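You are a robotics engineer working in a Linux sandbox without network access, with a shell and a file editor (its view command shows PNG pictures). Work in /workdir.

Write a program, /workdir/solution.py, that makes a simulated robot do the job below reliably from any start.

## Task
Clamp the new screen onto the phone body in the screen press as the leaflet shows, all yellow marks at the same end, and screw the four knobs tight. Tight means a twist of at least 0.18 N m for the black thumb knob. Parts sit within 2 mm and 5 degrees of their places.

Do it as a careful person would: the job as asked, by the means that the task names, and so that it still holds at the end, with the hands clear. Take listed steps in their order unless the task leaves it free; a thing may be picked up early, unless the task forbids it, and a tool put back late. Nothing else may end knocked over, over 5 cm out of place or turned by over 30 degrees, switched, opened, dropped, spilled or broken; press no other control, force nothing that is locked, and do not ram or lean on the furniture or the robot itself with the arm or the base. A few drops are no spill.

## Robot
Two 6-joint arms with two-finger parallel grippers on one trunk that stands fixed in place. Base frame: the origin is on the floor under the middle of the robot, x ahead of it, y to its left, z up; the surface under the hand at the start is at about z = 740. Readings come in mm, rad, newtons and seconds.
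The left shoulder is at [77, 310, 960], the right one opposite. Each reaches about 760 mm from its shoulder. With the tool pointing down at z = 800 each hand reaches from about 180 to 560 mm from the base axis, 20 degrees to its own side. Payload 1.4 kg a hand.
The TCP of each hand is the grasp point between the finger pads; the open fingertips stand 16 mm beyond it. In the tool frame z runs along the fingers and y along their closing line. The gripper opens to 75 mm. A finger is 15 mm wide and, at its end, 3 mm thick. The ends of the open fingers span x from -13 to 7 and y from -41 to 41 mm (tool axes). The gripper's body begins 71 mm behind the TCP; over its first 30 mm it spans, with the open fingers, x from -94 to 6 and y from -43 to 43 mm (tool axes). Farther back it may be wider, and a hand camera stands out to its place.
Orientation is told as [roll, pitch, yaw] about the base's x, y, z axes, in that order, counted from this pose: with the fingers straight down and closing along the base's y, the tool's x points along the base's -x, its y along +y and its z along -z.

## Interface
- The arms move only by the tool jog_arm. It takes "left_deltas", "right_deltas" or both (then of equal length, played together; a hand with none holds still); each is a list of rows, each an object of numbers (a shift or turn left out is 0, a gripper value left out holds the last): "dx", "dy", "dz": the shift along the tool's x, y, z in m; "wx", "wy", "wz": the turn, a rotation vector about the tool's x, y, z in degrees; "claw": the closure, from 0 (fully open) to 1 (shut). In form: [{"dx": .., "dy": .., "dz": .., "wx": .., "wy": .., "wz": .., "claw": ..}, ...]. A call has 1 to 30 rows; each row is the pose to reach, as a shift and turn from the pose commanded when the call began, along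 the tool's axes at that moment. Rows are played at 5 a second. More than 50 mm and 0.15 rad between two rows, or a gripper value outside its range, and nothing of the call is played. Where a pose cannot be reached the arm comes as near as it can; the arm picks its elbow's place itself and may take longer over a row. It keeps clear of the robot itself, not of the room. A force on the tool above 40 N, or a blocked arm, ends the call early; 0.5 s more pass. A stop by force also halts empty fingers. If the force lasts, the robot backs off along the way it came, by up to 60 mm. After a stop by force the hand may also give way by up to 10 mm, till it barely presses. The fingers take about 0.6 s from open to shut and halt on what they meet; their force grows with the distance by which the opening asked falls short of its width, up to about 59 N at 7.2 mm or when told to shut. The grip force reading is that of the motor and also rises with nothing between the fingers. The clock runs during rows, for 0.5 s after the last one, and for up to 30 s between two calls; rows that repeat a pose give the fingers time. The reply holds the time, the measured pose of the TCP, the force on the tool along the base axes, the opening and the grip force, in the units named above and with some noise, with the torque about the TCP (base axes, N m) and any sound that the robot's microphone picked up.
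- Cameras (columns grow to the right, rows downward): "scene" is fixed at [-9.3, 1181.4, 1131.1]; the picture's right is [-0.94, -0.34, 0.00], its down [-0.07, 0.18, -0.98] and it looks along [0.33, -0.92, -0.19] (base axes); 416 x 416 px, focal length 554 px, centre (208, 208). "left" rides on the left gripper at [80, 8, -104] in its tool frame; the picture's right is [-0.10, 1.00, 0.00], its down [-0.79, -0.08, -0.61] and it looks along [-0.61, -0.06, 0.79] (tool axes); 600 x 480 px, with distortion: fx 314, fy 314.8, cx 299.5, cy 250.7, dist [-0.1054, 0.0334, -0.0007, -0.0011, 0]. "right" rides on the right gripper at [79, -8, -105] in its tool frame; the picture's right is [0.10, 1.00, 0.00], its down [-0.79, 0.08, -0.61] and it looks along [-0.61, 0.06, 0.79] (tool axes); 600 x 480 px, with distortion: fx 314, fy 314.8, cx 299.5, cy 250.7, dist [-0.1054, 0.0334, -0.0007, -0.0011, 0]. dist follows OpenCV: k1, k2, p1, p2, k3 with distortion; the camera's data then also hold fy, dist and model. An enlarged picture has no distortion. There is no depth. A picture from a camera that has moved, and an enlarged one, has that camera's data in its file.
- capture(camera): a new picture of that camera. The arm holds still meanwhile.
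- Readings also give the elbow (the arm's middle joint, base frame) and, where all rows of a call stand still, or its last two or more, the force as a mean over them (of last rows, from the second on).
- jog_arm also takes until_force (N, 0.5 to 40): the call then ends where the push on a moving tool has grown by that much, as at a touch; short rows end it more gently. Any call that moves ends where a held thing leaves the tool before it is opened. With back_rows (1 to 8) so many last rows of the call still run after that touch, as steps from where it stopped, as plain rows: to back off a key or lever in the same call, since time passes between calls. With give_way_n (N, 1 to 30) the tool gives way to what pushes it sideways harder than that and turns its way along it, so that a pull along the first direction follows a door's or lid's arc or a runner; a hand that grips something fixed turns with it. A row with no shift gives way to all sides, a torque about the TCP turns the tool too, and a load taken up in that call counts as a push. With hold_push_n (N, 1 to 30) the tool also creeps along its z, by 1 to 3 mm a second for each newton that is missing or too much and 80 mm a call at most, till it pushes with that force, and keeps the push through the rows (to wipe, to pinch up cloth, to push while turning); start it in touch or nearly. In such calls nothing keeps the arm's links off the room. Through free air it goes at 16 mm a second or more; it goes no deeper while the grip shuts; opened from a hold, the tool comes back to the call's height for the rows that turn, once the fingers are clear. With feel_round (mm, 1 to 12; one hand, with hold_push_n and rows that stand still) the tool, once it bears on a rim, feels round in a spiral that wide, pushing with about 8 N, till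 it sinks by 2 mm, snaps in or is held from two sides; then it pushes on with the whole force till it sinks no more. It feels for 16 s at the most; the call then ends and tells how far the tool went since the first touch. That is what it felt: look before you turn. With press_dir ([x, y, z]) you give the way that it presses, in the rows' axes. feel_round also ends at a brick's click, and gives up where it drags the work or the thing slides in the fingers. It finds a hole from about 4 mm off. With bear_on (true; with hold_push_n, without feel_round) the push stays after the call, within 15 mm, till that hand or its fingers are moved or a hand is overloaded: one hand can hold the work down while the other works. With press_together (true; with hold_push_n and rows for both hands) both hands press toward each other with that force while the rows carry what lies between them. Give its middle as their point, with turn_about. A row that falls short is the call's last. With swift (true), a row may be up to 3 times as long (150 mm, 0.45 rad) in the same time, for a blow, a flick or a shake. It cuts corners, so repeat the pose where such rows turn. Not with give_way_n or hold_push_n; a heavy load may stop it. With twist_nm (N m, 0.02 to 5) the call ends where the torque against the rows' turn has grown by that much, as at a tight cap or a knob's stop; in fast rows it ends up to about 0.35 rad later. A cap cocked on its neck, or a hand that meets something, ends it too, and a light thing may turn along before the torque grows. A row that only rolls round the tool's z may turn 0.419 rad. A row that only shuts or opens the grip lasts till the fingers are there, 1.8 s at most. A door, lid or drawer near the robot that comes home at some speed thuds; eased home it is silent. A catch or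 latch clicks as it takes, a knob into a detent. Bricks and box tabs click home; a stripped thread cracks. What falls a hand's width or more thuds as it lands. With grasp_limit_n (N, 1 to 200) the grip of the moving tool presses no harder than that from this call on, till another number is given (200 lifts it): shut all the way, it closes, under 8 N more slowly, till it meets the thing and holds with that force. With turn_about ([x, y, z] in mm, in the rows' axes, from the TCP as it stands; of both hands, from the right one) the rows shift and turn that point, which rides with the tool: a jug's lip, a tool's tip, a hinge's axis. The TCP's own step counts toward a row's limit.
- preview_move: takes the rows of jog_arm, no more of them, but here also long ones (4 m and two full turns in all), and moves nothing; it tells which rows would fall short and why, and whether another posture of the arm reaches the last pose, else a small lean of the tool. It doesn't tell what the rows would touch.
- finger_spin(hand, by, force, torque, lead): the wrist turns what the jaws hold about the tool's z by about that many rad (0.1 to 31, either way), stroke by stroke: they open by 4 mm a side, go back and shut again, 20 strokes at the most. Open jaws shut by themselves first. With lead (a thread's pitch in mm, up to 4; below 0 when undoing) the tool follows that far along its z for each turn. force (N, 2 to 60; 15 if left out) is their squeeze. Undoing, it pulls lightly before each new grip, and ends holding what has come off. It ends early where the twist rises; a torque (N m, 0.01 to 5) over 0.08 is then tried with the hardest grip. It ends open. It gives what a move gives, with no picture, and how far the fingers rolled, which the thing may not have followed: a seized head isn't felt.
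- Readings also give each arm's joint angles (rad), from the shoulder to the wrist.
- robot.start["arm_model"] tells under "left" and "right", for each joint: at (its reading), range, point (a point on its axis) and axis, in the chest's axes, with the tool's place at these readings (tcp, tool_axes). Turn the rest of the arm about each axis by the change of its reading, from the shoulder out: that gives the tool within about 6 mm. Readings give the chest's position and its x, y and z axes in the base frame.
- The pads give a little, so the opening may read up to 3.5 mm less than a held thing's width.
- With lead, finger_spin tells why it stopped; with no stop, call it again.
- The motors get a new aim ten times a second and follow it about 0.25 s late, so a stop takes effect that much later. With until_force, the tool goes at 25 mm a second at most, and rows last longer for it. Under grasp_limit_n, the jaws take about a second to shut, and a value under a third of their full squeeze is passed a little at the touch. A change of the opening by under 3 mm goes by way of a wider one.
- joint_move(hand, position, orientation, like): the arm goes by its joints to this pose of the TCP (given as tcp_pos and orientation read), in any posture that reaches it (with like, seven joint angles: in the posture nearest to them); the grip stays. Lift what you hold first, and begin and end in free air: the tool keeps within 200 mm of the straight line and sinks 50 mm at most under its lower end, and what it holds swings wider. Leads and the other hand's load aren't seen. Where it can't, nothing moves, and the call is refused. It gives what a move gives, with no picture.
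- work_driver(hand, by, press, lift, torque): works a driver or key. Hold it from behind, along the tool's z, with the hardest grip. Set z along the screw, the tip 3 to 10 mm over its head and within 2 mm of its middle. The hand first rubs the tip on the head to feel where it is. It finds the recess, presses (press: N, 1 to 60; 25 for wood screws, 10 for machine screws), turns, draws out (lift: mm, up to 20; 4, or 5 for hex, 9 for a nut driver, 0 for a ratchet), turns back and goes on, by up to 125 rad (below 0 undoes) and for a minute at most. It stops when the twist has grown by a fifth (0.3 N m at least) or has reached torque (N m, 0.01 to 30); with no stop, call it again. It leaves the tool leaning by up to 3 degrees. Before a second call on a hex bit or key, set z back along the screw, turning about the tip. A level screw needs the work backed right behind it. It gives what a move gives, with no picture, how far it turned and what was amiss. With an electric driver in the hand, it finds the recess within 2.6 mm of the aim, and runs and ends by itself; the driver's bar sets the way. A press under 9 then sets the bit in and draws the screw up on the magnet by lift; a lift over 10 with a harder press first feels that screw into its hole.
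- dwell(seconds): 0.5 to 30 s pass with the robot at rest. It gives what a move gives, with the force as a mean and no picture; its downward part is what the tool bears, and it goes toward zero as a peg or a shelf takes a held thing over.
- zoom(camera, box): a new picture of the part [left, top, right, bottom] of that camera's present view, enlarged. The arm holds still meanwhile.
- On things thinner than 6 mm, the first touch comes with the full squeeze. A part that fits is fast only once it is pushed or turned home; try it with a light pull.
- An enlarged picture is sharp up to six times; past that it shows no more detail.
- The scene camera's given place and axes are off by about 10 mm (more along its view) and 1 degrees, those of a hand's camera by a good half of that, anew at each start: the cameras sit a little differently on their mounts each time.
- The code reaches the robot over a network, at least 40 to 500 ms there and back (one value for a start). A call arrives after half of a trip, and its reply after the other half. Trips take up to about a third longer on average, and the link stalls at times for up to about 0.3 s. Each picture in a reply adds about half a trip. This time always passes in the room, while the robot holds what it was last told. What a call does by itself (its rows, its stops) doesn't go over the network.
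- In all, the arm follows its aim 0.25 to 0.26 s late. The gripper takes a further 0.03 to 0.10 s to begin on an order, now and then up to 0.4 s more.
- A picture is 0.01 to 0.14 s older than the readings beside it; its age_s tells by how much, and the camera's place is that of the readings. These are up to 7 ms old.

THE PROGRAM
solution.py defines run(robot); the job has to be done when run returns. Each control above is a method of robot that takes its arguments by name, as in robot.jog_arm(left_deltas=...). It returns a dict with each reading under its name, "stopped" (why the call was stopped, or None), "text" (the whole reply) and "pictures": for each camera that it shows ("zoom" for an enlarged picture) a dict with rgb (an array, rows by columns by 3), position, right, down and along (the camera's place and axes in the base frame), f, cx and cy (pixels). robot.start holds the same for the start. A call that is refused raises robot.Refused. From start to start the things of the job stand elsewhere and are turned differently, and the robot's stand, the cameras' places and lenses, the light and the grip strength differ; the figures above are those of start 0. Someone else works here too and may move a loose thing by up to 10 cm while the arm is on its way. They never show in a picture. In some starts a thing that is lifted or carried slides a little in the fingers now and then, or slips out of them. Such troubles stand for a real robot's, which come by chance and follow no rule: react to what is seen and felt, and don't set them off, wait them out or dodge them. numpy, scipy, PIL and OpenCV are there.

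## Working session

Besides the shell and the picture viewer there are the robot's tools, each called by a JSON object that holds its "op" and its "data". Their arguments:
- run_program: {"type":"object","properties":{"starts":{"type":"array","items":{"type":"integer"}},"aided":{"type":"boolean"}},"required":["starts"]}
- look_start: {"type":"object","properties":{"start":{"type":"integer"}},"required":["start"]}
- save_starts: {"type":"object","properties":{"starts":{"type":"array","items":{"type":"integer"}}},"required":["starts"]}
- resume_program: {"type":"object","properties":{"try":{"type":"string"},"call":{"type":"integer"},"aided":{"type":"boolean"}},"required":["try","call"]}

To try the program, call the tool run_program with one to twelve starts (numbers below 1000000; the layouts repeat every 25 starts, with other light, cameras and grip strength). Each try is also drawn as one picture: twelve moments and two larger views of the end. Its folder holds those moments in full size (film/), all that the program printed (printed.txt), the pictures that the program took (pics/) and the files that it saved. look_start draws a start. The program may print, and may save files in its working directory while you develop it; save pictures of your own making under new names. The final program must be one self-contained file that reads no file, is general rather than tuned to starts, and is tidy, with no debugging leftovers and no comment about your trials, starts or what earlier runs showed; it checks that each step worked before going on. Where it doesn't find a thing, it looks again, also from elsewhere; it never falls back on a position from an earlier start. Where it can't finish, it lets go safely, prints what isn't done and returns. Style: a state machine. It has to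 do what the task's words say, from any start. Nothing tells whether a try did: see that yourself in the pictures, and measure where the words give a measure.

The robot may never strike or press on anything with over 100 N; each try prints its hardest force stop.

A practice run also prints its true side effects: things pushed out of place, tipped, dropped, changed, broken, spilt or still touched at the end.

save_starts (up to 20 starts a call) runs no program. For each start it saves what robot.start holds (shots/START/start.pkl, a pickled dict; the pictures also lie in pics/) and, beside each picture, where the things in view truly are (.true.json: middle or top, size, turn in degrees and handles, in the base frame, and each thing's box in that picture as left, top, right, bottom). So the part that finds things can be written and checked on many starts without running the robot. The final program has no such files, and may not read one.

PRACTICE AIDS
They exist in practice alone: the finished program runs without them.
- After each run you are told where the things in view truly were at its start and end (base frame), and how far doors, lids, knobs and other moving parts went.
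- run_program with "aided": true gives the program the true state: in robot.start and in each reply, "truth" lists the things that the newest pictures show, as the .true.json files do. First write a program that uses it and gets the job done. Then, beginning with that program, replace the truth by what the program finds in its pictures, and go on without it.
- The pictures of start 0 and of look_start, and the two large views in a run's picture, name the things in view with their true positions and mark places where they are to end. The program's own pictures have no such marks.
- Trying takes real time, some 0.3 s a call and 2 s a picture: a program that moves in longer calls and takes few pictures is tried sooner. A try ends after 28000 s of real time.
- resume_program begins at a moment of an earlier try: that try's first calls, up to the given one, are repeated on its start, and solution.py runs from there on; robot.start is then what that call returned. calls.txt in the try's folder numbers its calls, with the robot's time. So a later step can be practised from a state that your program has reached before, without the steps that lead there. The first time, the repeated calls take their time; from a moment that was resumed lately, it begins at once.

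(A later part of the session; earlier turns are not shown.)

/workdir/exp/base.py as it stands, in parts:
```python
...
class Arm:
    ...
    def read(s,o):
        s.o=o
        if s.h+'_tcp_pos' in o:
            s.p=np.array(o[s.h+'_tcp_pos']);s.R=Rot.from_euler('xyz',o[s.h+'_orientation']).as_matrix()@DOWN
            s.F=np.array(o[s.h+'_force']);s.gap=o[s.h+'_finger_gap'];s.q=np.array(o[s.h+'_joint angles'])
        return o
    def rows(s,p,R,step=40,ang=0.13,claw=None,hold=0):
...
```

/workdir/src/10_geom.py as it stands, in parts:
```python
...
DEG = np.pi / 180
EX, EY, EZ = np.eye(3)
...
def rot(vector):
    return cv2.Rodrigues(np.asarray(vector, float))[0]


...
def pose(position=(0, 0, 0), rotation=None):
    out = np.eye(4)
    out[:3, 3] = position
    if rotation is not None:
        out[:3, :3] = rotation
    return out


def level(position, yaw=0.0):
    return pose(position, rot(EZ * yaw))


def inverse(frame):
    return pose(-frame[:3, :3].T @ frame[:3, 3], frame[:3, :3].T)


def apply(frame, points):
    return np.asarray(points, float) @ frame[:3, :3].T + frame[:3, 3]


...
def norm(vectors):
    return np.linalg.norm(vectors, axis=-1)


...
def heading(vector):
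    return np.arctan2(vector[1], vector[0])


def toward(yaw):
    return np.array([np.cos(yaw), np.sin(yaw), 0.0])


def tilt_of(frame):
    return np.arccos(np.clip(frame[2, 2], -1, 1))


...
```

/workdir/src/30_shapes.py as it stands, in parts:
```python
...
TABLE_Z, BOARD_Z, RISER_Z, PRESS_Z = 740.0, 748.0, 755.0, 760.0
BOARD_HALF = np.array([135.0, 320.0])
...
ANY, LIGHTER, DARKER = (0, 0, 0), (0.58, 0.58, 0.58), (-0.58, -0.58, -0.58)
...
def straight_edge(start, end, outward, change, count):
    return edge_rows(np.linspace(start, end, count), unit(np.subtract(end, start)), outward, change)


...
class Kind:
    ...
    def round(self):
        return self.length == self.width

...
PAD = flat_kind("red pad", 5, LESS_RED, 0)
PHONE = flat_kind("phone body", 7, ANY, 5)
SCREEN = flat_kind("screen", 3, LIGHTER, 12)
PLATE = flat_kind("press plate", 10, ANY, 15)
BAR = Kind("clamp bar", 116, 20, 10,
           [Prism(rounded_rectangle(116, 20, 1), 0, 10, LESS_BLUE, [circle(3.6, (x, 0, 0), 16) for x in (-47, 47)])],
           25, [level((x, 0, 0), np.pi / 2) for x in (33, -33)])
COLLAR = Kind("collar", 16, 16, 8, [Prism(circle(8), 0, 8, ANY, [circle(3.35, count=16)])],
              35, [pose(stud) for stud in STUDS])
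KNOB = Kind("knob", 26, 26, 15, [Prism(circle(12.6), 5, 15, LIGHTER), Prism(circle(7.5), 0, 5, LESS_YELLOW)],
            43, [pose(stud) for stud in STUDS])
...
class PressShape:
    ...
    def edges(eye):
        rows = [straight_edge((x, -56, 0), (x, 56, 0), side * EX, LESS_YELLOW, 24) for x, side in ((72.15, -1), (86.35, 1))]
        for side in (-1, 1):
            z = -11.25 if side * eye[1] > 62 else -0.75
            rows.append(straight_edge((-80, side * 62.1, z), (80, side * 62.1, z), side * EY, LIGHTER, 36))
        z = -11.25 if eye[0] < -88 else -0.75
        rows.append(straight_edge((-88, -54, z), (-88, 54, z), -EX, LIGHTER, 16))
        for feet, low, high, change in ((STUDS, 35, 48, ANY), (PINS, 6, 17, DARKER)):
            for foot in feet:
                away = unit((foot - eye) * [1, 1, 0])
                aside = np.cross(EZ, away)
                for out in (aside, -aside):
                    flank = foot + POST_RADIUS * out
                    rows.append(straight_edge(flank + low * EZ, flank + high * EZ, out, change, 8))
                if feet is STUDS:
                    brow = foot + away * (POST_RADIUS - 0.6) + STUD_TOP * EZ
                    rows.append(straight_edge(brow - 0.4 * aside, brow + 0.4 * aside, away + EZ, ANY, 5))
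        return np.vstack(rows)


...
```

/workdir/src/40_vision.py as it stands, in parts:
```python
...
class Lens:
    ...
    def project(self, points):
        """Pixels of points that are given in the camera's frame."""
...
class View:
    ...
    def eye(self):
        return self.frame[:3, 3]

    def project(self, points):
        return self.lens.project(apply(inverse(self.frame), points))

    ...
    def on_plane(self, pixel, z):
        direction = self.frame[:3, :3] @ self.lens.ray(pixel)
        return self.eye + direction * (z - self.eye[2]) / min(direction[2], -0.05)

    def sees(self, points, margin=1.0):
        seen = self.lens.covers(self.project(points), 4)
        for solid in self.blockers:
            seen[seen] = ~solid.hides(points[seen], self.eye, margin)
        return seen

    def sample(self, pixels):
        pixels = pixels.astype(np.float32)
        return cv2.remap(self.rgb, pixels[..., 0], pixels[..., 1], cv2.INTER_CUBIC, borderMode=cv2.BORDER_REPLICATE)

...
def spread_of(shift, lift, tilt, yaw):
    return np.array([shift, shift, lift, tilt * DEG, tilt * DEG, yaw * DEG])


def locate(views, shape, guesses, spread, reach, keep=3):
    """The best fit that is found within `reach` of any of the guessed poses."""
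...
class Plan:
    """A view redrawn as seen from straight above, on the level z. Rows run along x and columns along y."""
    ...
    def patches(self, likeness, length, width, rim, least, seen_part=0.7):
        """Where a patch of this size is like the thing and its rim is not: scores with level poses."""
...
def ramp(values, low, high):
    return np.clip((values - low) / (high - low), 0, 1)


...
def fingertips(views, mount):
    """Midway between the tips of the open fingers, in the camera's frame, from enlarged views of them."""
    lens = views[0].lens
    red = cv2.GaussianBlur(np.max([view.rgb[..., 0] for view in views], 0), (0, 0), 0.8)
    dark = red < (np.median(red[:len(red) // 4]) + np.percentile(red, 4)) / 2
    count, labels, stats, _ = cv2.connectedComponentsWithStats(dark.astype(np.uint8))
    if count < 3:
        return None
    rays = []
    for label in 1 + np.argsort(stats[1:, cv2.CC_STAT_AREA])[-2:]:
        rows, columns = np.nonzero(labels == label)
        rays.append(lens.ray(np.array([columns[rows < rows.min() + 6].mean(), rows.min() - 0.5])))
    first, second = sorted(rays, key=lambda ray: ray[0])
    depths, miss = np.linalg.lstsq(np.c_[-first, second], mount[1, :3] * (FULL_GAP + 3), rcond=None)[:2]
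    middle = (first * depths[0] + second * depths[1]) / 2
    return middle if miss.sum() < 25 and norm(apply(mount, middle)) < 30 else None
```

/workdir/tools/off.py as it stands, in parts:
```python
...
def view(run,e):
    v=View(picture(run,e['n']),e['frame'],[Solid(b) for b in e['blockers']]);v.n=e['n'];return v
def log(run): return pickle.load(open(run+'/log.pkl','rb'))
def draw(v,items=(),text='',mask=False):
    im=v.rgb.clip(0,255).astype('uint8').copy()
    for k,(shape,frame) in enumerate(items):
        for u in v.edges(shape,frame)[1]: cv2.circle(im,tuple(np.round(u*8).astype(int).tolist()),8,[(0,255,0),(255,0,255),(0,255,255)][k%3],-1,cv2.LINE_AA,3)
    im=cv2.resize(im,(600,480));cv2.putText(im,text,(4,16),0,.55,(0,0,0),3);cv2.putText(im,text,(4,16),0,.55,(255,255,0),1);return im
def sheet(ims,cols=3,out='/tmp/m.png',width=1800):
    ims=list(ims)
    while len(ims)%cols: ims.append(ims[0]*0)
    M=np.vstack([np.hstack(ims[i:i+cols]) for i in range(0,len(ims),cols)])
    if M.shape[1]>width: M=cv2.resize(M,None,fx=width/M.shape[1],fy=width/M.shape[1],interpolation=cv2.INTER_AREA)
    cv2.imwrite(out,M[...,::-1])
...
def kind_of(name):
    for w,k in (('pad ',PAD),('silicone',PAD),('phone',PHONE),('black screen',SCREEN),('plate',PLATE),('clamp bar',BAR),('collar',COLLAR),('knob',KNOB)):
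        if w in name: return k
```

View /tmp/m.png

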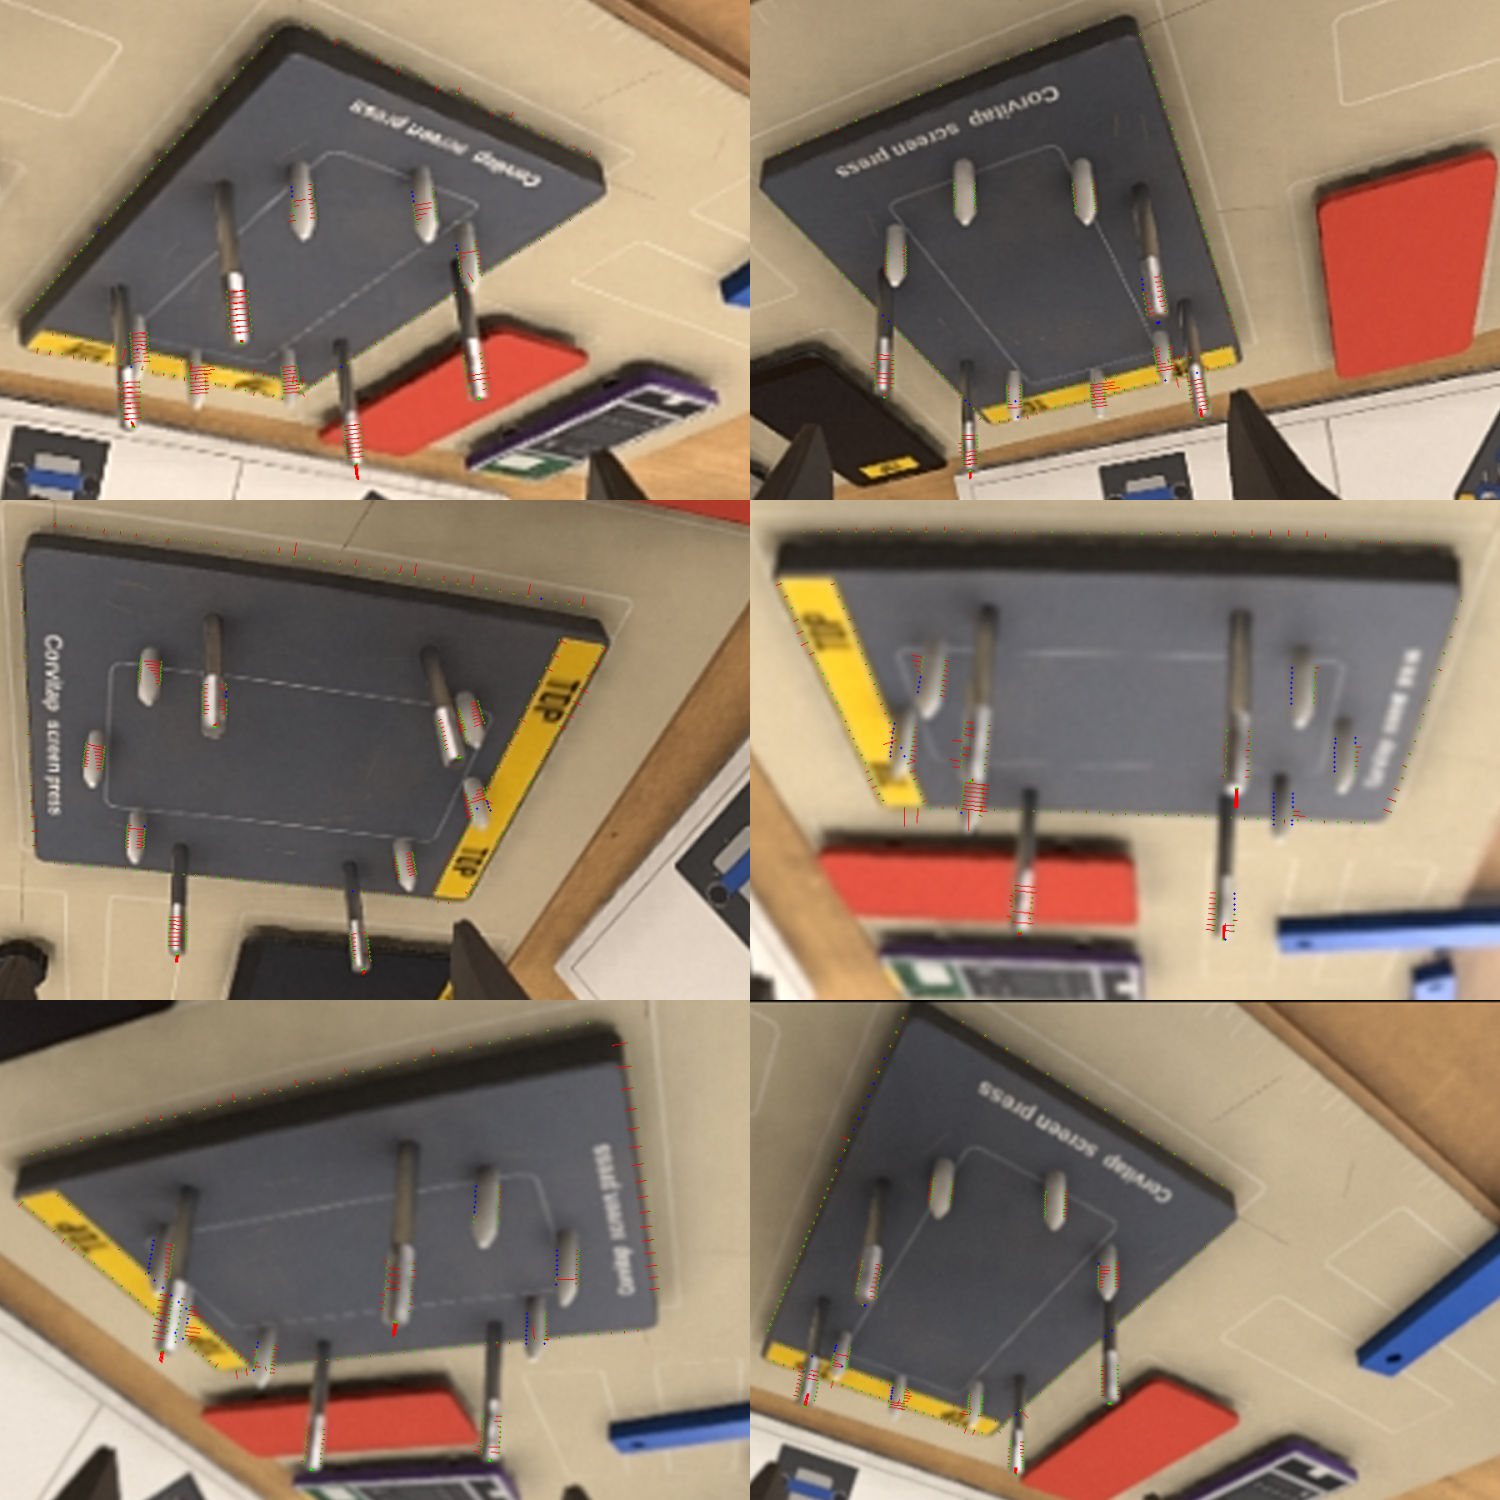

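```bash
cd /workdir && python3 - <<'E'
s=open('src/30_shapes.py').read()
a=s.index("        for side in (-1, 1):\n            z = -11.25");b=s.index("        for feet, low, high, change")
s=s[:a]+'''        for out, along, half, count in ((EY, 80 * EX, 62, 36), (-EY, 80 * EX, 62, 36), (-EX, 54 * EY, 88, 24)):
            side_seen = eye @ out > half + 8
            middle = out * (half - 0.3) - 0.4 * EZ if side_seen else out * (half + 0.1) - 0.75 * EZ
            rows.append(straight_edge(middle - along, middle + along, out, DARKER if side_seen else LIGHTER, count))
        for (out, along, half), side, flank in product(((EY, 56 * EX, 29.5), (EX, 24 * EY, 62)), (-1, 1), (-1, 1)):
            line = out * (side * half + flank * 0.5)        # the printed outline of the phone
            rows.append(straight_edge(line - along, line + along, flank * out, DARKER, int(norm(along) / 3)))
'''+s[b:]
s+='''def ground_z(press, points):
    """The height of the table, or of the board that the press stands on, under the points."""
    on_board = np.all(abs(apply(inverse(press), points)[..., :2]) < BOARD_HALF, -1)
    return np.where(on_board, BOARD_Z, TABLE_Z)


'''
open('src/30_shapes.py','w').write(s)
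s=open('src/40_vision.py').read()
s=s.replace("    middle = (first * depths[0] + second * depths[1]) / 2\n","    middle = (first * depths[0] + second * depths[1]) / 2 + 1.5 * mount[2, :3]     # the very ends don't show\n")
s+='''def board_colour(views, press):
    """The board's colour in these views of one camera, against which other colours are judged."""
    grid = np.array(list(product(range(-120, 0, 8), [*range(-300, -90, 8), *range(90, 300, 8)], [BOARD_Z - PRESS_Z])))
    points = apply(press, grid)
    return np.median(np.vstack([view.sample(view.project(points)[None])[0][view.sees(points, 5)] for view in views]), 0)


def flat_kind_at(view, frame, board):
    """Which of the four flat parts lies at this pose, by the colours of its top."""
    points = apply(frame, list(product(range(-54, 55, 3), range(-22, 23, 3), [0])))
    colours = view.sample(view.project(points)[None])[0][view.sees(points, 3)]
    red, green, blue = (colours / board + 0.03).T
    if len(red) < 0.9 * len(points):
        return None
    if np.median(red / green) > 1.8:
        return PAD
    if np.mean((green > 1.3 * red) & (green > 0.95 * blue)) > 0.02:
        return PHONE
    return SCREEN if np.mean((blue < 0.6 * green) & (green > 0.5)) > 0.01 and np.median(green) < 0.7 or np.median(green) < 0.4 else PLATE


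def spot_parts(view, press, board):
    """What in the view may be a part: kinds, scores and rough poses."""
    plan = Plan(view, RISER_Z)
    red, green, blue = np.moveaxis(plan.rgb / board + 0.03, -1, 0)
    bluish, dark = ramp(blue / red, 1.06, 1.16), ramp(red, 0.6, 0.45)
    deep_blue = ramp(blue / red, 2.0, 2.8) * ramp(blue, 0.25, 0.45)
    bright = np.clip(60 * blue, 0, 255).astype(np.uint8)
    disc = cv2.getStructuringElement(cv2.MORPH_ELLIPSE, (17, 17))
    filled = cv2.morphologyEx(bright, cv2.MORPH_CLOSE, np.ones((5, 5), np.uint8))
    white = ramp((filled + 1.0) / (cv2.morphologyEx(filled, cv2.MORPH_OPEN, disc) + 1.0), 1.05, 1.25)
    searches = ((PAD, np.max([bluish, dark, ramp(red / green, 1.8, 2.4)], 0), 16, 0.55),
                (BAR, deep_blue, 14, 0.5),
                (KNOB, dark * (1 - deep_blue), 14, 0.45),
                (COLLAR, white * ramp(blue / red, 0.85, 1.05) * (1 - deep_blue), 10, 0.4))
    found = []
    for like, likeness, rim, least in searches:
        for score, frame in plan.patches(likeness, like.length, like.width, rim, least):
            kind = flat_kind_at(view, frame, board) if like.flat else like
            if kind is None or apply(inverse(press), frame[:3, 3])[0] > BOARD_HALF[0] + 45:
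                continue
            foot = RISER_Z if kind.flat and ground_z(press, frame[:3, 3]) > TABLE_Z else ground_z(press, frame[:3, 3])
            middle = view.on_plane(view.project(frame[:3, 3]), foot + kind.height / 2)
            found.append((kind, score, pose(middle - EZ * kind.height / 2, frame[:3, :3])))
    return found


'''
open('src/40_vision.py','w').write(s)
E
cat > /tmp/t4.py <<'E'
exec(open('/workdir/tools/off.py').read())
TR={14:(538,150),11:(538,150),20:(588,150),2:(538,100),9:(538,100)}
for s,xy in TR.items():
    run=f'runs/011_start{s}';L=log(run);press=[e for e in L if e['kind']=='calib'][0]['press'];T=[t for t in [e for e in L if e['kind']=='things'][0]['things'] if kind_of(t['name'])]
    W=press@inverse(pose((*xy,760)));hits={i:[] for i in range(len(T))};false=[]
    for side in('left','right'):
        vs=[view(run,e) for e in L if e.get('tag')=='survey' and e['side']==side];b=board_colour(vs,press);t0=time.time()
        for v in vs:
            for k,sc,f in spot_parts(v,press,b):
                m=[i for i,t in enumerate(T) if kind_of(t['name']) is k and norm((apply(W,t['centre'])-f[:3,3])[:2])<20]
                if m: hits[m[0]].append('%d/%d'%(sc*10,norm((apply(W,T[m[0]]['centre'])-f[:3,3])[:2])))
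                else: false.append((k.name[:6],int(sc*100),*apply(inverse(press),f[:3,3])[:2].round().astype(int).tolist()))
    print(s,len(vs),b,'%.1fs'%(time.time()-t0),' | '.join(kind_of(t['name']).name[:5]+('*' if t['tilt']>20 else '')+' '+' '.join(hits[i]) for i,t in enumerate(T)));print('   false',false)
E
python3 /tmp/t4.py
```

```text
14 6 [233.69 209.16 170.93] 11.7s red p 9/2 8/8 9/5 9/2 | phone 8/10 9/8 9/5 9/1 | scree 9/3 9/9 | press 5/6 8/4 9/5 9/12 5/19 | clamp 9/5 7/8 9/7 9/2 9/1 | clamp* 8/2 9/0 9/2 9/0 | colla* 10/10 9/10 9/4 9/5 9/10 9/4 | colla 9/3 10/4 10/3 10/2 10/7 | colla 5/3 10/5 10/5 10/4 7/3 9/6 | colla 9/7 9/2 9/4 9/8 9/3 | knob 9/6 9/6 9/7 | knob 7/5 9/6 9/4 9/11 | knob 9/7 7/5 9/4 9/7 9/15 9/11 | knob* 6/7 8/5 7/4 7/9 8/10 9/5
   false [('press ', 64, 39, -3), ('press ', 56, 4, 30), ('press ', 55, 3, -36), ('knob', 54, 11, -115), ('knob', 54, 11, -150), ('knob', 50, -54, -55), ('knob', 49, 58, -56), ('knob', 46, 12, 203), ('knob', 45, 91, -152), ('knob', 45, 92, -116), ('collar', 82, 73, 39), ('collar', 74, 85, 213), ('collar', 73, 3, -59), ('collar', 71, 181, -99), ('collar', 67, 26, 239), ('collar', 62, 71, -34), ('collar', 61, -8, 204), ('collar', 60, -38, -35), ('collar', 55, 33, 210), ('collar', 53, 51, 213), ('collar', 52, 181, -124), ('collar', 51, -39, 36), ('press ', 72, -63, -4), ('press ', 66, 5, 221), ('press ', 62, 35, -5), ('clamp ', 52, -35, 207), ('knob', 61, 9, -123), ('knob', 59, -80, -54), ('knob', 48, 50, -54), ('knob', 46, 86, -118), ('knob', 46, 32, -52), ('knob', 45, -30, -55), ('collar', 79, -34, 34), ('collar', 65, 83, 209), ('collar', 64, 35, 251), ('collar', 63, 176, -98), ('collar', 61, 7, -55), ('collar', 61, 69, 35), ('collar', 60, 70, -38), ('collar', 58, -38, -37), ('collar', 58, 177, -139), ('screen', 81, 33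, -134), ('press ', 68, 28, -5), ('press ', 68, -68, -6), ('clamp ', 61, -133, 139), ('clamp ', 50, -147, 234), ('knob', 59, -84, -54), ('knob', 55, 1, -119), ('knob', 53, 48, -56), ('knob', 51, 47, 44), ('knob', 47, 82, -118), ('knob', 46, 81, -152), ('knob', 45, -83, 42), ('collar', 72, -38, 31), ('collar', 63, 18, -57), ('collar', 61, 99, -56), ('collar', 61, 66, -36), ('collar', 58, 65, 30), ('collar', 56, -35, -37), ('collar', 53, 75, 55), ('collar', 51, -53, -3), ('press ', 70, 4, 229), ('clamp ', 63, -149, 235), ('clamp ', 52, -135, 140), ('clamp ', 52, -38, 213), ('knob', 61, 43, 56), ('knob', 47, 103, 244), ('knob', 46, 69, 220), ('knob', 46, 63, 238), ('collar', 64, 104, 210), ('collar', 61, 7, 230), ('collar', 59, 88, 238), ('collar', 55, 29, 250), ('collar', 52, 74, 208), ('collar', 48, 3, 207), ('collar', 48, 98, 51), ('press ', 72, -65, 4), ('press ', 68, 5, 227), ('press ', 58, -32, -29), ('clamp ', 53, -37, 211), ('clamp ', 51, -134, 138), ('clamp ', 51, -147, 233), ('knob', 67, 111, 240), ('knob', 52, 32, -102), ('knob', 52, 3, -124), ('knob', 48, -82, -49), ('knob', 47, -81, 53), ('knob', 46, 44, -52), ('knob', 45, -20, -51), ('knob', 45, 69, 238), ('collar', 70, 169, 91), ('collar', 68, 106, 224), ('collar', 65, 4, 19), ('collar', 64, 168, 193), ('collar', 63, -38, 21), ('collar', 61, 123, 251), ('collar', 59, 33, 248), ('collar', 59, -56, -16), ('collar', 59, 108, 206), ('collar', 58, 12, 230), ('screen', 68, 15, 229), ('press ', 65, 36, 4), ('clamp ', 53, -31, 213), ('clamp ', 52, -32, 306), ('knob', 70, 113, 242), ('knob', 56, 59, 52), ('collar', 64, 34, 246), ('collar', 62, 109, 220), ('collar', 62, 20, 228), ('collar', 59, 174, 90), ('collar', 58, 89, 237), ('collar', 57, 171, 193), ('collar', 55, 65, -51), ('collar', 54, -41, 19), ('collar', 53,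 71, 14), ('collar', 52, 127, 253), ('collar', 48, 49, 204), ('collar', 46, 73, -13), ('press ', 64, -1, -52), ('knob', 55, 9, -157), ('knob', 54, 11, -121), ('knob', 47, 89, -120), ('knob', 45, 91, -158), ('collar', 59, 178, -219), ('collar', 50, 102, -51), ('collar', 45, 74, -98), ('collar', 45, 15, -99), ('collar', 45, 70, -55), ('collar', 41, 13, -80), ('press ', 69, -63, -10), ('press ', 57, 25, -11), ('knob', 78, 5, -119), ('knob', 54, 83, -154), ('knob', 53, 101, -156), ('knob', 45, -82, -60), ('collar', 62, 172, -216), ('collar', 61, -56, 18), ('collar', 60, -38, 54), ('collar', 60, 6, 69), ('collar', 55, -40, -21), ('collar', 44, 69, -18), ('collar', 44, 171, -130), ('collar', 43, -81, 29), ('collar', 41, 109, -171), ('knob', 59, 3, -155), ('knob', 56, -88, -60), ('knob', 52, 75, -150), ('collar', 71, -12, 64), ('collar', 65, -40, 50), ('collar', 61, -58, 13), ('collar', 43, -84, 27), ('collar', 41, -85, -25), ('knob', 70, -214, -137), ('knob', 65, -9, -167), ('press ', 76, 43, -243), ('knob', 71, 3, -165), ('knob', 45, 21, -169), ('collar', 40, 5, -248)]
11 6 [197.46 179.07 147.67] 11.2s red p  | phone  | scree 9/9 | press 7/19 | clamp 9/17 9/14 9/18 9/15 | clamp 9/17 | colla* 8/17 8/5 9/5 9/9 8/6 | colla 9/17 9/6 9/11 8/6 | colla 9/10 9/14 7/10 9/9 | colla 9/18 9/4 9/6 9/6 9/3 | knob 9/14 9/12 9/19 9/7 9/7 | knob 9/18 8/16 9/6 | knob* 9/19 9/16 9/4 9/8 9/17 8/13 | knob 9/11 9/7 9/5 8/7 9/4
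   false [('red pa', 94, 66, 154), ('screen', 94, 73, -109), ('press ', 64, 45, 22), ('knob', 54, 25, -130), ('knob', 54, 22, -94), ('knob', 47, -52, -35), ('knob', 47, 65, -30), ('knob', 46, 10, 225), ('knob', 45, 103, -125), ('collar', 65, 179, 0), ('collar', 65, 179, 42), ('collar', 60, 77, 63), ('collar', 59, 78, -10), ('collar', 59, 12, 235), ('collar', 58, -32, 55), ('collar', 56, -49, 22), ('collar', 56, 14, -33), ('collar', 51, 48, 236), ('collar', 50, 30, 234), ('collar', 50, 18, 91), ('collar', 46, -29, -16), ('screen', 93, 69, -108), ('press ', 75, 46, 238), ('press ', 73, -55, 16), ('clamp ', 62, -161, 174), ('clamp ', 51, -72, 194), ('knob', 97, 42, -299), ('knob', 59, -70, -34), ('knob', 54, 20, -94), ('knob', 52, 61, -29), ('knob', 48, -14, 68), ('knob', 45, 5, 225), ('knob', 45, -12, -31), ('knob', 45, 98, -91), ('collar', 96, -115, -284), ('collar', 80, -133, -245), ('collar', 78, -27, 55), ('collar', 70, 175, -2), ('collar', 68, 81, 235), ('collar', 65, 173, 42), ('collar', 62, 78, -8), ('collar', 59, 33, 278), ('collar', 56, 17, -28), ('collar', 55, 18, 257), ('collar', 54, 8, 232), ('collar', 52, -48, 22), ('press ', 62, -62, 14), ('press ', 61, 34, 18), ('clamp ', 90, -151, 289), ('clamp ', 59, -73, 192), ('clamp ', 52, -161, 171), ('knob', 59, -76, -34), ('knob', 54, 12, -94), ('knob', 52, 55, -31), ('knob', 49, 13, -122), ('collar', 71, -26, 53), ('collar', 57, -117, -112), ('collar', 57, 27, -32), ('collar', 55, -49, 18), ('collar', 51, 72, 57), ('collar', 46, 2, 264), ('collar', 46, 69, -12), ('collar', 43, -30, -18), ('clamp ', 94, -153, 288), ('clamp ', 51, -77, 196), ('knob', 96, -93, -108), ('knob', 80, -136, -190), ('knob', 66, -79, -28), ('knob', 59, 47, 77), ('knob', 45, -3, 235), ('collar', 67, 70, 263), ('collar', 56, -131, 327), ('collar',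 55, 4, 252), ('collar', 54, -122, -99), ('collar', 51, 72, 234), ('collar', 50, 25, 279), ('collar', 44, -123, -117), ('collar', 43, -1, 282), ('phone ', 99, 53, 251), ('red pa', 95, 56, 154), ('press ', 70, -58, 24), ('press ', 55, -23, -8), ('clamp ', 53, -163, 166), ('knob', 88, -91, -110), ('knob', 67, 106, 267), ('knob', 59, -72, -31), ('knob', 58, -76, 70), ('knob', 54, 43, -77), ('knob', 49, 14, -102), ('knob', 49, 1, 233), ('knob', 45, -54, -33), ('collar', 85, 16, 42), ('collar', 70, -31, 42), ('collar', 68, 103, 250), ('collar', 68, 31, 271), ('collar', 66, 120, 277), ('collar', 65, 175, 216), ('collar', 65, -47, 5), ('collar', 58, 71, -19), ('collar', 54, 10, 250), ('collar', 52, 106, 232), ('collar', 51, -34, -23), ('phone ', 99, 58, 251), ('red pa', 97, 62, 152), ('press ', 64, 43, 27), ('press ', 55, -49, 25), ('knob', 68, 112, 268), ('knob', 53, 65, 76), ('knob', 52, 31, -79), ('knob', 47, 50, -30), ('collar', 76, -33, 38), ('collar', 73, 31, 273), ('collar', 70, 85, 233), ('collar', 64, 188, 223), ('collar', 61, -50, -5), ('collar', 61, 123, 283), ('collar', 59, 86, 261), ('collar', 58, 11, 250), ('collar', 58, 1, 39), ('collar', 57, 76, 40), ('collar', 54, 106, 250), ('collar', 50, 68, -19), ('press ', 59, 3, -45), ('knob', 55, 10, -157), ('knob', 54, 11, -121), ('knob', 47, 61, -63), ('knob', 46, 89, -122), ('knob', 45, -67, -64), ('collar', 67, 163, -115), ('collar', 65, 72, -11), ('collar', 54, 68, -56), ('collar', 47, 104, -50), ('collar', 45, 15, -98), ('collar', 44, 74, -98), ('collar', 40, 9, 7), ('collar', 40, 113, -178), ('press ', 70, -64, -14), ('press ', 60, 26, -14), ('knob', 78, 5, -119), ('knob', 63, 4, -155), ('knob', 62, 82, -154), ('knob', 56, -81, -60), ('knob', 47, -81, 41), ('knob', 45, 64, -157), ('collar', 64, -39, 51), ('collar',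 62, -56, 18), ('collar', 58, -123, -141), ('collar', 56, 67, -20), ('collar', 55, -38, -22), ('collar', 52, 56, 38), ('collar', 50, 3, 65), ('collar', 48, 93, -7), ('collar', 43, -81, 27), ('collar', 42, 9, -97), ('knob', 64, 4, -155), ('knob', 48, -158, 130), ('knob', 46, 78, -154), ('knob', 45, -90, -57), ('collar', 63, -38, 49), ('collar', 57, -9, 62), ('collar', 57, -57, 9), ('collar', 45, -84, -30), ('collar', 45, -84, 25), ('knob', 93, -108, -154), ('knob', 92, -193, -136), ('knob', 63, -7, -168), ('knob', 61, -90, -85), ('knob', 45, -6, -150), ('collar', 55, -133, -165), ('collar', 51, -142, -661), ('collar', 51, -208, -662), ('collar', 51, -119, -660), ('collar', 51, -231, -663), ('collar', 51, -90, -659), ('collar', 51, -283, -665), ('collar', 51, -262, -664), ('collar', 50, -163, -662), ('press ', 77, 45, -245), ('knob', 57, 3, -167), ('knob', 45, 21, -173), ('collar', 52, -145, -660), ('collar', 51, -72, -657), ('collar', 51, 36, -655), ('collar', 51, -124, -659), ('collar', 51, -103, -658), ('collar', 51, 9, -656), ('collar', 50, 63, -654), ('collar', 50, -49, -656), ('collar', 50, -16, -657), ('collar', 54, -10, -656), ('collar', 52, 36, -654), ('collar', 51, 118, -653), ('collar', 51, 95, -654), ('collar', 51, 11, -655), ('collar', 50, 57, -653), ('collar', 49, 170, -653), ('collar', 49, 149, -652), ('collar', 41, 76, -657)]
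20 6 [176.72 151.45 113.09] 10.8s red p 8/3 9/3 9/3 | phone 8/11 9/3 | scree 9/6 9/11 | press 8/12 9/13 | clamp 9/3 9/1 9/4 9/2 8/6 | clamp 9/6 9/3 6/18 | colla 9/1 8/4 10/6 10/6 9/8 9/10 8/10 | colla 9/2 9/3 9/3 9/3 8/6 | colla 9/2 9/3 9/5 8/9 | colla 9/3 9/2 9/1 9/3 9/4 9/3 | knob 9/2 9/5 6/3 9/8 | knob 9/2 9/1 9/2 9/9 9/7 9/5 9/4 9/17 6/19 | knob 9/2 9/3 9/5 9/4 9/8 9/14 | knob 8/3 9/4 9/5 9/7 9/12 9/10
   false [('press ', 67, -66, 1), ('press ', 65, 36, 4), ('knob', 58, -78, -49), ('knob', 56, 8, -111), ('knob', 54, 17, 206), ('knob', 54, 11, -145), ('knob', 52, 58, -49), ('knob', 46, 40, -47), ('collar', 77, -30, 39), ('collar', 71, -124, -135), ('collar', 69, 71, 40), ('collar', 63, -117, -220), ('collar', 61, -34, -32), ('collar', 60, 21, -54), ('collar', 58, 111, -51), ('collar', 55, 14, 215), ('collar', 54, -50, 6), ('collar', 54, 76, -31), ('collar', 53, 33, 214), ('screen', 86, 41, -129), ('clamp ', 52, -145, 168), ('clamp ', 50, -183, 76), ('knob', 65, -81, 49), ('knob', 58, -80, -51), ('knob', 55, 4, -114), ('knob', 48, 54, -49), ('knob', 47, 88, -113), ('knob', 46, 89, -147), ('knob', 45, -63, 51), ('collar', 73, -127, -116), ('collar', 69, 107, -49), ('collar', 68, -127, -136), ('collar', 66, -124, -219), ('collar', 59, 31, 211), ('collar', 57, 70, -31), ('collar', 57, 12, 235), ('collar', 57, 26, -50), ('press ', 59, -45, -32), ('press ', 58, -118, 272), ('clamp ', 62, -150, 303), ('clamp ', 61, -67, 265), ('clamp ', 56, -189, 79), ('clamp ', 50, -147, 167), ('knob', 57, -86, -49), ('knob', 56, 4, -114), ('knob', 55, 7, -147), ('collar', 74, -131, -118), ('collar', 61, -104, -148), ('collar', 60, -399, -223), ('collar', 57, -31, 36), ('collar', 56, -33, -34), ('collar', 56, -130, -138), ('collar', 53, -49, 2), ('collar', 53, 9, 59), ('clamp ', 55, -189,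 74), ('clamp ', 54, -149, 162), ('knob', 56, 11, 57), ('knob', 52, -81, 58), ('knob', 48, -407, -34), ('collar', 75, -126, -114), ('collar', 71, -133, -128), ('collar', 61, -127, -207), ('collar', 56, 7, 235), ('collar', 50, 5, 261), ('collar', 46, 5, 210), ('collar', 41, 27, 211), ('press ', 68, -72, 11), ('clamp ', 55, -144, 302), ('clamp ', 50, -183, 76), ('knob', 57, -83, 56), ('knob', 54, 106, 245), ('knob', 48, -82, -44), ('knob', 47, -14, -47), ('collar', 76, -129, -106), ('collar', 71, -127, -131), ('collar', 66, 86, 209), ('collar', 65, -31, -53), ('collar', 60, -52, -11), ('collar', 58, 87, 242), ('collar', 56, 0, -73), ('collar', 50, 110, 210), ('collar', 50, 12, 233), ('collar', 50, 8, 255), ('collar', 49, -43, -39), ('press ', 56, -65, 10), ('knob', 53, -79, 56), ('knob', 53, 110, 245), ('knob', 46, -18, -49), ('collar', 69, 87, 209), ('collar', 65, -36, 22), ('collar', 65, 75, 19), ('collar', 64, 34, 253), ('collar', 63, 2, 22), ('collar', 62, 126, 208), ('collar', 60, -33, -55), ('collar', 56, 26, 231), ('collar', 55, 89, 244), ('collar', 52, 109, 228), ('collar', 50, 9, -69), ('collar', 50, 15, 8), ('press ', 65, -28, -51), ('press ', 55, 97, -235), ('knob', 55, 7, -120), ('knob', 55, 5, -158), ('knob', 51, -82, -63), ('collar', 63, 3, -8), ('collar', 59, -124, -119), ('collar', 52, -36, -17), ('press ', 67, -70, -7), ('press ', 59, 97, -229), ('knob', 59, 1, -148), ('collar', 76, -133, -140), ('collar', 73, -131, -120), ('collar', 68, -37, -18), ('collar', 61, -56, 19), ('collar', 58, -36, 57), ('collar', 52, -126, -227), ('collar', 45, 17, -1), ('collar', 43, -84, -22), ('press ', 93, 38, -226), ('screen', 60, 41, -134), ('knob', 59, -89, 49), ('knob', 55, -5, -150), ('collar', 61, -127, -228), ('collar', 56, -22, -115), ('collar', 49, -130, -141), ('collar',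 45, -132, -209), ('collar', 74, -134, -141), ('collar', 67, -133, -114), ('collar', 63, -133, -231), ('collar', 62, -100, -113), ('collar', 40, 17, -318), ('knob', 51, -6, -260), ('collar', 62, 0, -247), ('collar', 59, -130, -234), ('collar', 53, -135, -144), ('collar', 47, -132, -215), ('collar', 40, 1, -201), ('knob', 47, -2, -264), ('collar', 41, 1, -247)]
2 6 [162.1  147.59 116.86] 13.9s red p  | phone 9/19 9/19 | scree 9/11 9/9 | press  | clamp 6/3 9/2 8/9 | clamp 9/15 7/7 9/15 8/7 | colla 9/3 9/7 9/8 | colla 9/17 10/15 7/14 10/4 9/4 | colla 8/8 | colla 10/3 8/6 10/10 9/8 9/9 | knob 9/5 9/13 | knob 8/6 9/5 9/8 9/13 9/15 | knob* 8/5 9/4 8/11 8/12 | knob 9/4 9/10 9/9
   false [('red pa', 95, 60, 107), ('phone ', 94, 60, 202), ('screen', 93, 48, -152), ('press ', 66, 31, -24), ('press ', 56, -3, 13), ('knob', 71, -92, -181), ('knob', 54, -2, -169), ('knob', 53, -2, -133), ('knob', 46, 42, -75), ('knob', 46, 76, -172), ('knob', 46, -67, -70), ('collar', 93, 111, -97), ('collar', 69, -49, -54), ('collar', 68, 60, -58), ('collar', 67, 88, 192), ('collar', 67, -10, 38), ('collar', 66, 59, 13), ('collar', 63, 37, 235), ('collar', 63, 174, -49), ('collar', 62, -12, -86), ('collar', 61, 168, -88), ('collar', 59, 28, 217), ('collar', 55, -46, 17), ('phone ', 99, 57, 200), ('press ', 69, -70, -18), ('press ', 67, 26, -22), ('clamp ', 52, -75, 85), ('clamp ', 51, -95, 177), ('knob', 98, -94, -179), ('knob', 97, -112, -130), ('knob', 75, -167, -244), ('knob', 60, -89, -67), ('knob', 59, -6, -135), ('knob', 54, -6, -169), ('knob', 50, 42, -75), ('knob', 45, 30, -172), ('knob', 45, 50, -35), ('collar', 91, 108, -97), ('collar', 69, 62, 13), ('collar', 68, 93, 222), ('collar', 68, -44, -54), ('collar', 68, 86, 188), ('collar', 64, -43, 15), ('collar', 62, 168, -46), ('collar', 62,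 35, 232), ('collar', 61, 166, -89), ('collar', 60, -5, -78), ('collar', 60, 55, -56), ('collar', 57, -6, -233), ('press ', 70, -75, -17), ('press ', 67, 23, -24), ('clamp ', 97, -216, -165), ('clamp ', 61, -89, 128), ('clamp ', 52, -185, -127), ('clamp ', 51, -249, -201), ('knob', 98, -224, -286), ('knob', 84, -169, -244), ('knob', 83, -98, -178), ('knob', 57, -94, -69), ('knob', 55, 38, -77), ('knob', 47, 36, 23), ('knob', 46, 73, -136), ('knob', 46, 46, -37), ('knob', 46, -60, -74), ('collar', 98, -102, -361), ('collar', 80, -226, -352), ('collar', 66, 100, -98), ('collar', 61, -46, -56), ('collar', 59, 53, -60), ('collar', 57, -43, 13), ('collar', 57, 58, 9), ('collar', 53, -61, -21), ('collar', 52, 5, -82), ('collar', 47, 13, 33), ('collar', 47, -129, 168), ('knob', 97, -114, -125), ('knob', 71, -98, -168), ('knob', 57, -91, -65), ('knob', 55, -24, -68), ('knob', 54, -91, 35), ('knob', 50, 109, 220), ('knob', 47, -73, -63), ('knob', 45, 69, 218), ('collar', 72, -43, -74), ('collar', 62, 103, 205), ('collar', 60, 25, 210), ('collar', 60, -103, -150), ('collar', 59, 80, 185), ('collar', 59, -10, -104), ('collar', 58, -61, -31), ('collar', 58, 106, 186), ('collar', 54, 33, 230), ('collar', 47, -137, -117), ('collar', 47, 30, 186), ('phone ', 99, 57, 207), ('press ', 70, -72, -10), ('press ', 59, 22, -16), ('clamp ', 52, -75, 85), ('clamp ', 51, -95, 179), ('knob', 70, 113, 218), ('knob', 49, 49, 29), ('knob', 45, -32, -69), ('collar', 70, 184, 138), ('collar', 67, 93, 217), ('collar', 63, 106, 198), ('collar', 62, 35, 228), ('collar', 61, 52, -68), ('collar', 59, 26, 208), ('collar', 58, -48, 3), ('collar', 58, 63, -6), ('collar', 58, 0, -13), ('collar', 55, -64, -37), ('collar', 55, -47, -76), ('red pa', 98, 59, 110), ('press ', 61, 28, -9), ('press ', 56, -6, 24), ('knob',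 70, 115, 220), ('knob', 57, 53, 31), ('collar', 69, 34, 230), ('collar', 67, 130, 228), ('collar', 66, 91, 215), ('collar', 64, 48, -65), ('collar', 62, 60, -10), ('collar', 60, 25, 208), ('collar', 58, 108, 200), ('collar', 55, 185, 140), ('collar', 55, 85, 185), ('collar', 53, 68, -29), ('collar', 53, -51, 3), ('knob', 54, 10, -122), ('knob', 53, 9, -158), ('knob', 46, 88, -123), ('knob', 46, 59, -66), ('collar', 73, 169, -148), ('collar', 47, -37, -21), ('collar', 44, 69, -58), ('collar', 44, -83, -98), ('collar', 41, 74, -17), ('press ', 70, -64, -10), ('clamp ', 61, -182, -130), ('knob', 54, 7, -154), ('knob', 45, 87, -155), ('collar', 81, 165, -145), ('collar', 61, -91, -96), ('collar', 59, -37, -21), ('collar', 59, 61, 41), ('collar', 58, -53, 16), ('collar', 53, -89, -146), ('collar', 53, -35, 56), ('collar', 53, -126, -112), ('collar', 48, -129, -136), ('collar', 48, 7, 98), ('screen', 87, 42, -136), ('clamp ', 55, -170, -112), ('clamp ', 51, -74, 97), ('knob', 54, 1, -151), ('knob', 47, 80, -117), ('knob', 45, 81, -151), ('collar', 61, -88, -144), ('collar', 56, -128, 151), ('collar', 52, -129, 169), ('collar', 48, -10, -111), ('collar', 46, -80, 33), ('collar', 45, -78, 1), ('collar', 44, -132, -140), ('collar', 44, 8, -252), ('collar', 43, -65, 71), ('knob', 71, -86, -72), ('collar', 66, -92, -93), ('collar', 66, -93, -152), ('collar', 52, -129, -136), ('collar', 52, -132, -122), ('knob', 59, 4, -164), ('knob', 48, -104, -135), ('knob', 47, 4, -266), ('knob', 46, -1, -146), ('knob', 45, 22, -169), ('collar', 63, -91, -148), ('collar', 51, 6, -251), ('press ', 83, 46, -246), ('knob', 52, 91, -272), ('knob', 48, 10, -172), ('knob', 46, 46, -272), ('knob', 45, 72, -271), ('knob', 45, 6, -270)]
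9 6 [206.29 184.02 144.06] 11.6s red p 8/17 9/19 | phone 9/14 8/18 9/18 | scree 9/10 9/9 9/13 | press 6/17 9/15 | clamp 9/7 8/11 6/17 8/4 | clamp 8/11 9/14 8/12 | colla 9/9 9/9 9/15 9/14 9/4 10/5 | colla* 7/8 9/3 7/9 8/5 7/3 | colla 10/2 9/3 10/11 9/6 | colla 10/16 9/15 8/3 9/2 9/3 9/16 9/12 | knob 9/11 9/3 9/12 | knob 9/16 9/2 9/4 9/17 9/12 | knob 9/7 9/3 | knob 9/18 9/2 7/4 9/11 9/8
   false [('screen', 93, 72, -113), ('press ', 65, 46, 14), ('press ', 55, -34, 12), ('knob', 54, 24, -133), ('knob', 53, 21, -98), ('knob', 52, -55, -39), ('knob', 49, 64, -36), ('knob', 45, 104, -130), ('knob', 45, 105, -92), ('collar', 73, -28, -23), ('collar', 70, 81, 266), ('collar', 70, 172, 116), ('collar', 68, 74, 53), ('collar', 65, 6, 70), ('collar', 65, 85, 234), ('collar', 64, 77, -18), ('collar', 58, 30, 274), ('collar', 56, -50, 11), ('collar', 56, -31, 46), ('collar', 55, 11, 253), ('press ', 70, -57, 13), ('press ', 66, 41, 15), ('clamp ', 57, -140, 245), ('knob', 75, 20, -130), ('knob', 59, -72, -38), ('knob', 54, 121, -91), ('knob', 48, 62, -34), ('knob', 46, -76, 60), ('collar', 97, -23, -314), ('collar', 72, 86, 264), ('collar', 67, 180, -65), ('collar', 66, 85, 231), ('collar', 64, 170, 118), ('collar', 62, 74, 51), ('collar', 60, 13, 72), ('collar', 60, 31, 269), ('collar', 60, -28, -22), ('collar', 59, 11, 250), ('press ', 70, -62, 13), ('press ', 66, 37, 15), ('clamp ', 55, -151, 128), ('clamp ', 53, -247, 149), ('clamp ', 52, -163, 324), ('knob', 61, 93, -95), ('knob', 60, -76, -38), ('knob', 50, 44, -33), ('knob', 47, -80, 60), ('knob', 46, 62, -34), ('knob', 45, 75, -93), ('collar', 96, -29, -314), ('collar', 60, -29, -22), ('collar', 59, -49, 11), ('collar', 56, -28, 46), ('collar', 56, 76, -18), ('collar', 49, 65, 87), ('collar', 48, 119, -75), ('collar', 48, 109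, 66), ('collar', 47, 73, 49), ('collar', 45, 12, -43), ('collar', 45, 107, 16), ('phone ', 98, 46, 250), ('red pa', 65, 41, 162), ('clamp ', 55, -155, 137), ('clamp ', 55, -155, 327), ('clamp ', 50, -139, 233), ('knob', 65, 101, 266), ('knob', 47, 68, 240), ('knob', 46, 40, 239), ('knob', 46, 62, 260), ('collar', 81, -55, -125), ('collar', 67, 99, 248), ('collar', 62, 118, 230), ('collar', 59, -27, -35), ('collar', 57, 4, 248), ('collar', 55, 25, 269), ('collar', 54, 3, -56), ('collar', 50, -46, 5), ('collar', 48, 1, 268), ('collar', 45, -76, -12), ('collar', 45, 116, 275), ('phone ', 98, 53, 248), ('press ', 71, -59, 23), ('knob', 64, 108, 262), ('knob', 48, -14, -31), ('collar', 79, 122, 271), ('collar', 72, 29, 267), ('collar', 69, 88, 257), ('collar', 65, 157, 227), ('collar', 64, 105, 242), ('collar', 62, -29, -39), ('collar', 59, -32, 36), ('collar', 56, 10, 246), ('collar', 55, 19, 22), ('collar', 53, -47, -3), ('collar', 52, 77, 38), ('press ', 55, 11, 60), ('knob', 70, 112, 262), ('knob', 53, 64, 73), ('collar', 65, 161, 224), ('collar', 65, 106, 244), ('collar', 61, 79, 26), ('collar', 58, 23, 244), ('collar', 58, 87, 227), ('collar', 57, 31, 265), ('collar', 54, 109, 226), ('collar', 50, -35, 35), ('collar', 49, 11, 11), ('collar', 46, 123, 275), ('collar', 43, 16, 92), ('collar', 41, 49, 223), ('press ', 62, 31, -13), ('knob', 53, 8, -121), ('knob', 53, 7, -155), ('knob', 46, 37, 42), ('knob', 46, 87, -155), ('knob', 45, 84, -121), ('collar', 66, 172, -124), ('collar', 56, 63, 41), ('collar', 53, 171, -210), ('collar', 46, 166, -83), ('collar', 46, -42, -24), ('collar', 45, 70, -99), ('collar', 44, 12, -99), ('collar', 43, -8, 67), ('collar', 41, 169, -104), ('collar', 41, 9, -81), ('press ', 70, -66, -7), ('press ', 67, 190, -143), ('press ', 56, -35, -43),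 ('knob', 61, 187, -109), ('knob', 55, 4, -117), ('knob', 53, 5, -149), ('knob', 49, -83, -56), ('knob', 48, 82, -115), ('knob', 46, 39, 49), ('knob', 46, 83, -149), ('knob', 45, -25, 48), ('collar', 65, 167, -119), ('collar', 64, 166, -80), ('collar', 59, -60, 13), ('collar', 59, -42, -23), ('collar', 55, -41, 52), ('collar', 51, 169, -204), ('collar', 49, 60, 44), ('collar', 48, 64, -95), ('knob', 54, 2, -115), ('knob', 54, 3, -147), ('knob', 47, 77, -114), ('knob', 45, 79, -146), ('collar', 54, 101, -51), ('collar', 42, -84, 28), ('knob', 51, -94, -75), ('collar', 49, -10, -94), ('collar', 43, -93, -31), ('screen', 82, 44, -148), ('knob', 56, -2, -165), ('knob', 55, -2, -127), ('collar', 42, 98, -310), ('collar', 41, 28, -104), ('collar', 40, 0, -249), ('knob', 52, 4, -167), ('knob', 50, 82, -170), ('collar', 46, 117, -250)]
```

```bash
cd /workdir && cat >> src/40_vision.py <<'E'
def postures(kind, frame):
    """The ways in which a part may lie, given roughly where it is."""
    middle = apply(frame, EZ * kind.height / 2)
    if kind.round:
        tilts = (45, 90) if kind is COLLAR else (25, 55, 85, 130)
        turns = [rot(toward(way * DEG) * tilt * DEG) for tilt in tilts for way in range(0, 360, 24)]
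        turns += [np.eye(3)] + [rot(EX * np.pi)] * (kind is KNOB)
    else:
        rolls = (0,) if kind.flat else (-20, 0, 20, 90)
        turns = [rot(EZ * (heading(frame[:3, 0]) + yaw * DEG)) @ rot(EX * roll * DEG)
                 for yaw in (-6, -3, 0, 3, 6) for roll in rolls]
    return [pose(middle - turn @ EZ * kind.height / 2, turn) for turn in turns]


E
cat > /tmp/t5.py <<'E'
exec(open('/workdir/tools/off.py').read())
TR={14:(538,150),11:(538,150),20:(588,150),2:(538,100),9:(538,100)}
ims=[]
for s,xy in TR.items():
    run=f'runs/011_start{s}';L=log(run);press=[e for e in L if e['kind']=='calib'][0]['press'];W=press@inverse(pose((*xy,760)));G={}
    for e in L:
        if e.get('tag')=='close':G.setdefault(tuple(e['thing']['centre']),[]).append(e)
    out=[];t0=time.time()
    for c,es in G.items():
        t=es[0]['thing'];k=kind_of(t['name']);vs=[view(run,e) for e in es]
        if k is None or k.name[:2] not in sys.argv[1].split(','):continue
        g=W@level(np.array(c)-EZ*k.height/2+[4,-4,0],(t['yaw']+(90 if k.flat else 0)+2)*DEG)
        f=locate(vs,k,postures(k,g),spread_of(8,6,20 if not k.flat else 2,8),14,keep=5);mid=apply(inverse(W)@f.frame,EZ*k.height/2)
        out.append('%s %d/%d %s %.2f'%(k.name[:3],tilt_of(f.frame)/DEG,t['tilt'],','.join('%d'%round(x) for x in mid-c),f.share))
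        ti=tilt_of(f.frame)/DEG;ti=min(ti,180-ti) if k is COLLAR else ti
        if abs(ti-t['tilt'])>8 or f.share<.6: ims+=[draw(v,[(k,f.frame)],f'{s} '+out[-1]) for v in vs]
    print(s,'%.1fs'%((time.time()-t0)/len(out)),' | '.join(out))
if ims:sheet(ims[:16],4)
E
python3 /tmp/t5.py co,kn
```

```text
14 0.5s col 0/0 -1,-5,-2 0.99 | kno 58/55 1,-4,-2 0.74 | col 40/40 -1,-4,-1 1.00 | kno 22/0 -2,-5,-1 0.83 | kno 0/0 -1,-3,-2 0.82 | kno 22/0 -2,-4,3 0.83 | col 0/0 -2,-4,2 0.99 | col 0/0 -1,-2,2 0.99
11 0.5s col 0/0 2,-6,-1 1.00 | kno 1/0 2,-1,-3 0.74 | col 0/0 1,-5,-1 1.00 | col 89/90 1,-5,0 0.95 | kno 24/54 -2,-5,0 0.68 | kno 1/0 2,-6,1 0.79 | kno 23/0 -2,-3,3 0.83 | col 0/0 0,-2,2 0.99
20 0.5s col 0/0 -6,-4,-2 0.99 | col 0/0 -6,-6,-2 0.99 | col 0/0 -5,-4,-2 0.99 | kno 21/0 -5,-2,-3 0.77 | kno 23/0 -5,-2,-2 0.81 | kno 23/0 -2,-2,1 0.82 | col 0/0 -1,1,2 1.00 | kno 23/0 -4,-1,0 0.85
2 0.4s col 0/0 -3,-7,-1 1.00 | col 0/0 -4,-4,1 1.00 | kno 1/0 -3,-4,0 0.77 | kno 25/83 4,-4,0 0.00 | kno 21/0 -7,-10,-3 0.79 | kno 23/0 -2,-3,3 0.79 | col 0/0 1,3,3 1.00 | col 0/0 -2,-2,3 0.99
9 0.5s col 1/0 -6,-6,-2 1.00 | kno 1/0 -5,-5,-2 0.75 | col 90/90 -5,-5,-1 0.94 | kno 23/0 -4,0,-2 0.78 | kno 1/0 -3,-2,2 0.76 | col 0/0 -1,-2,0 0.98 | kno 1/0 -2,3,2 0.73 | col 0/0 -3,-2,1 1.00
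```

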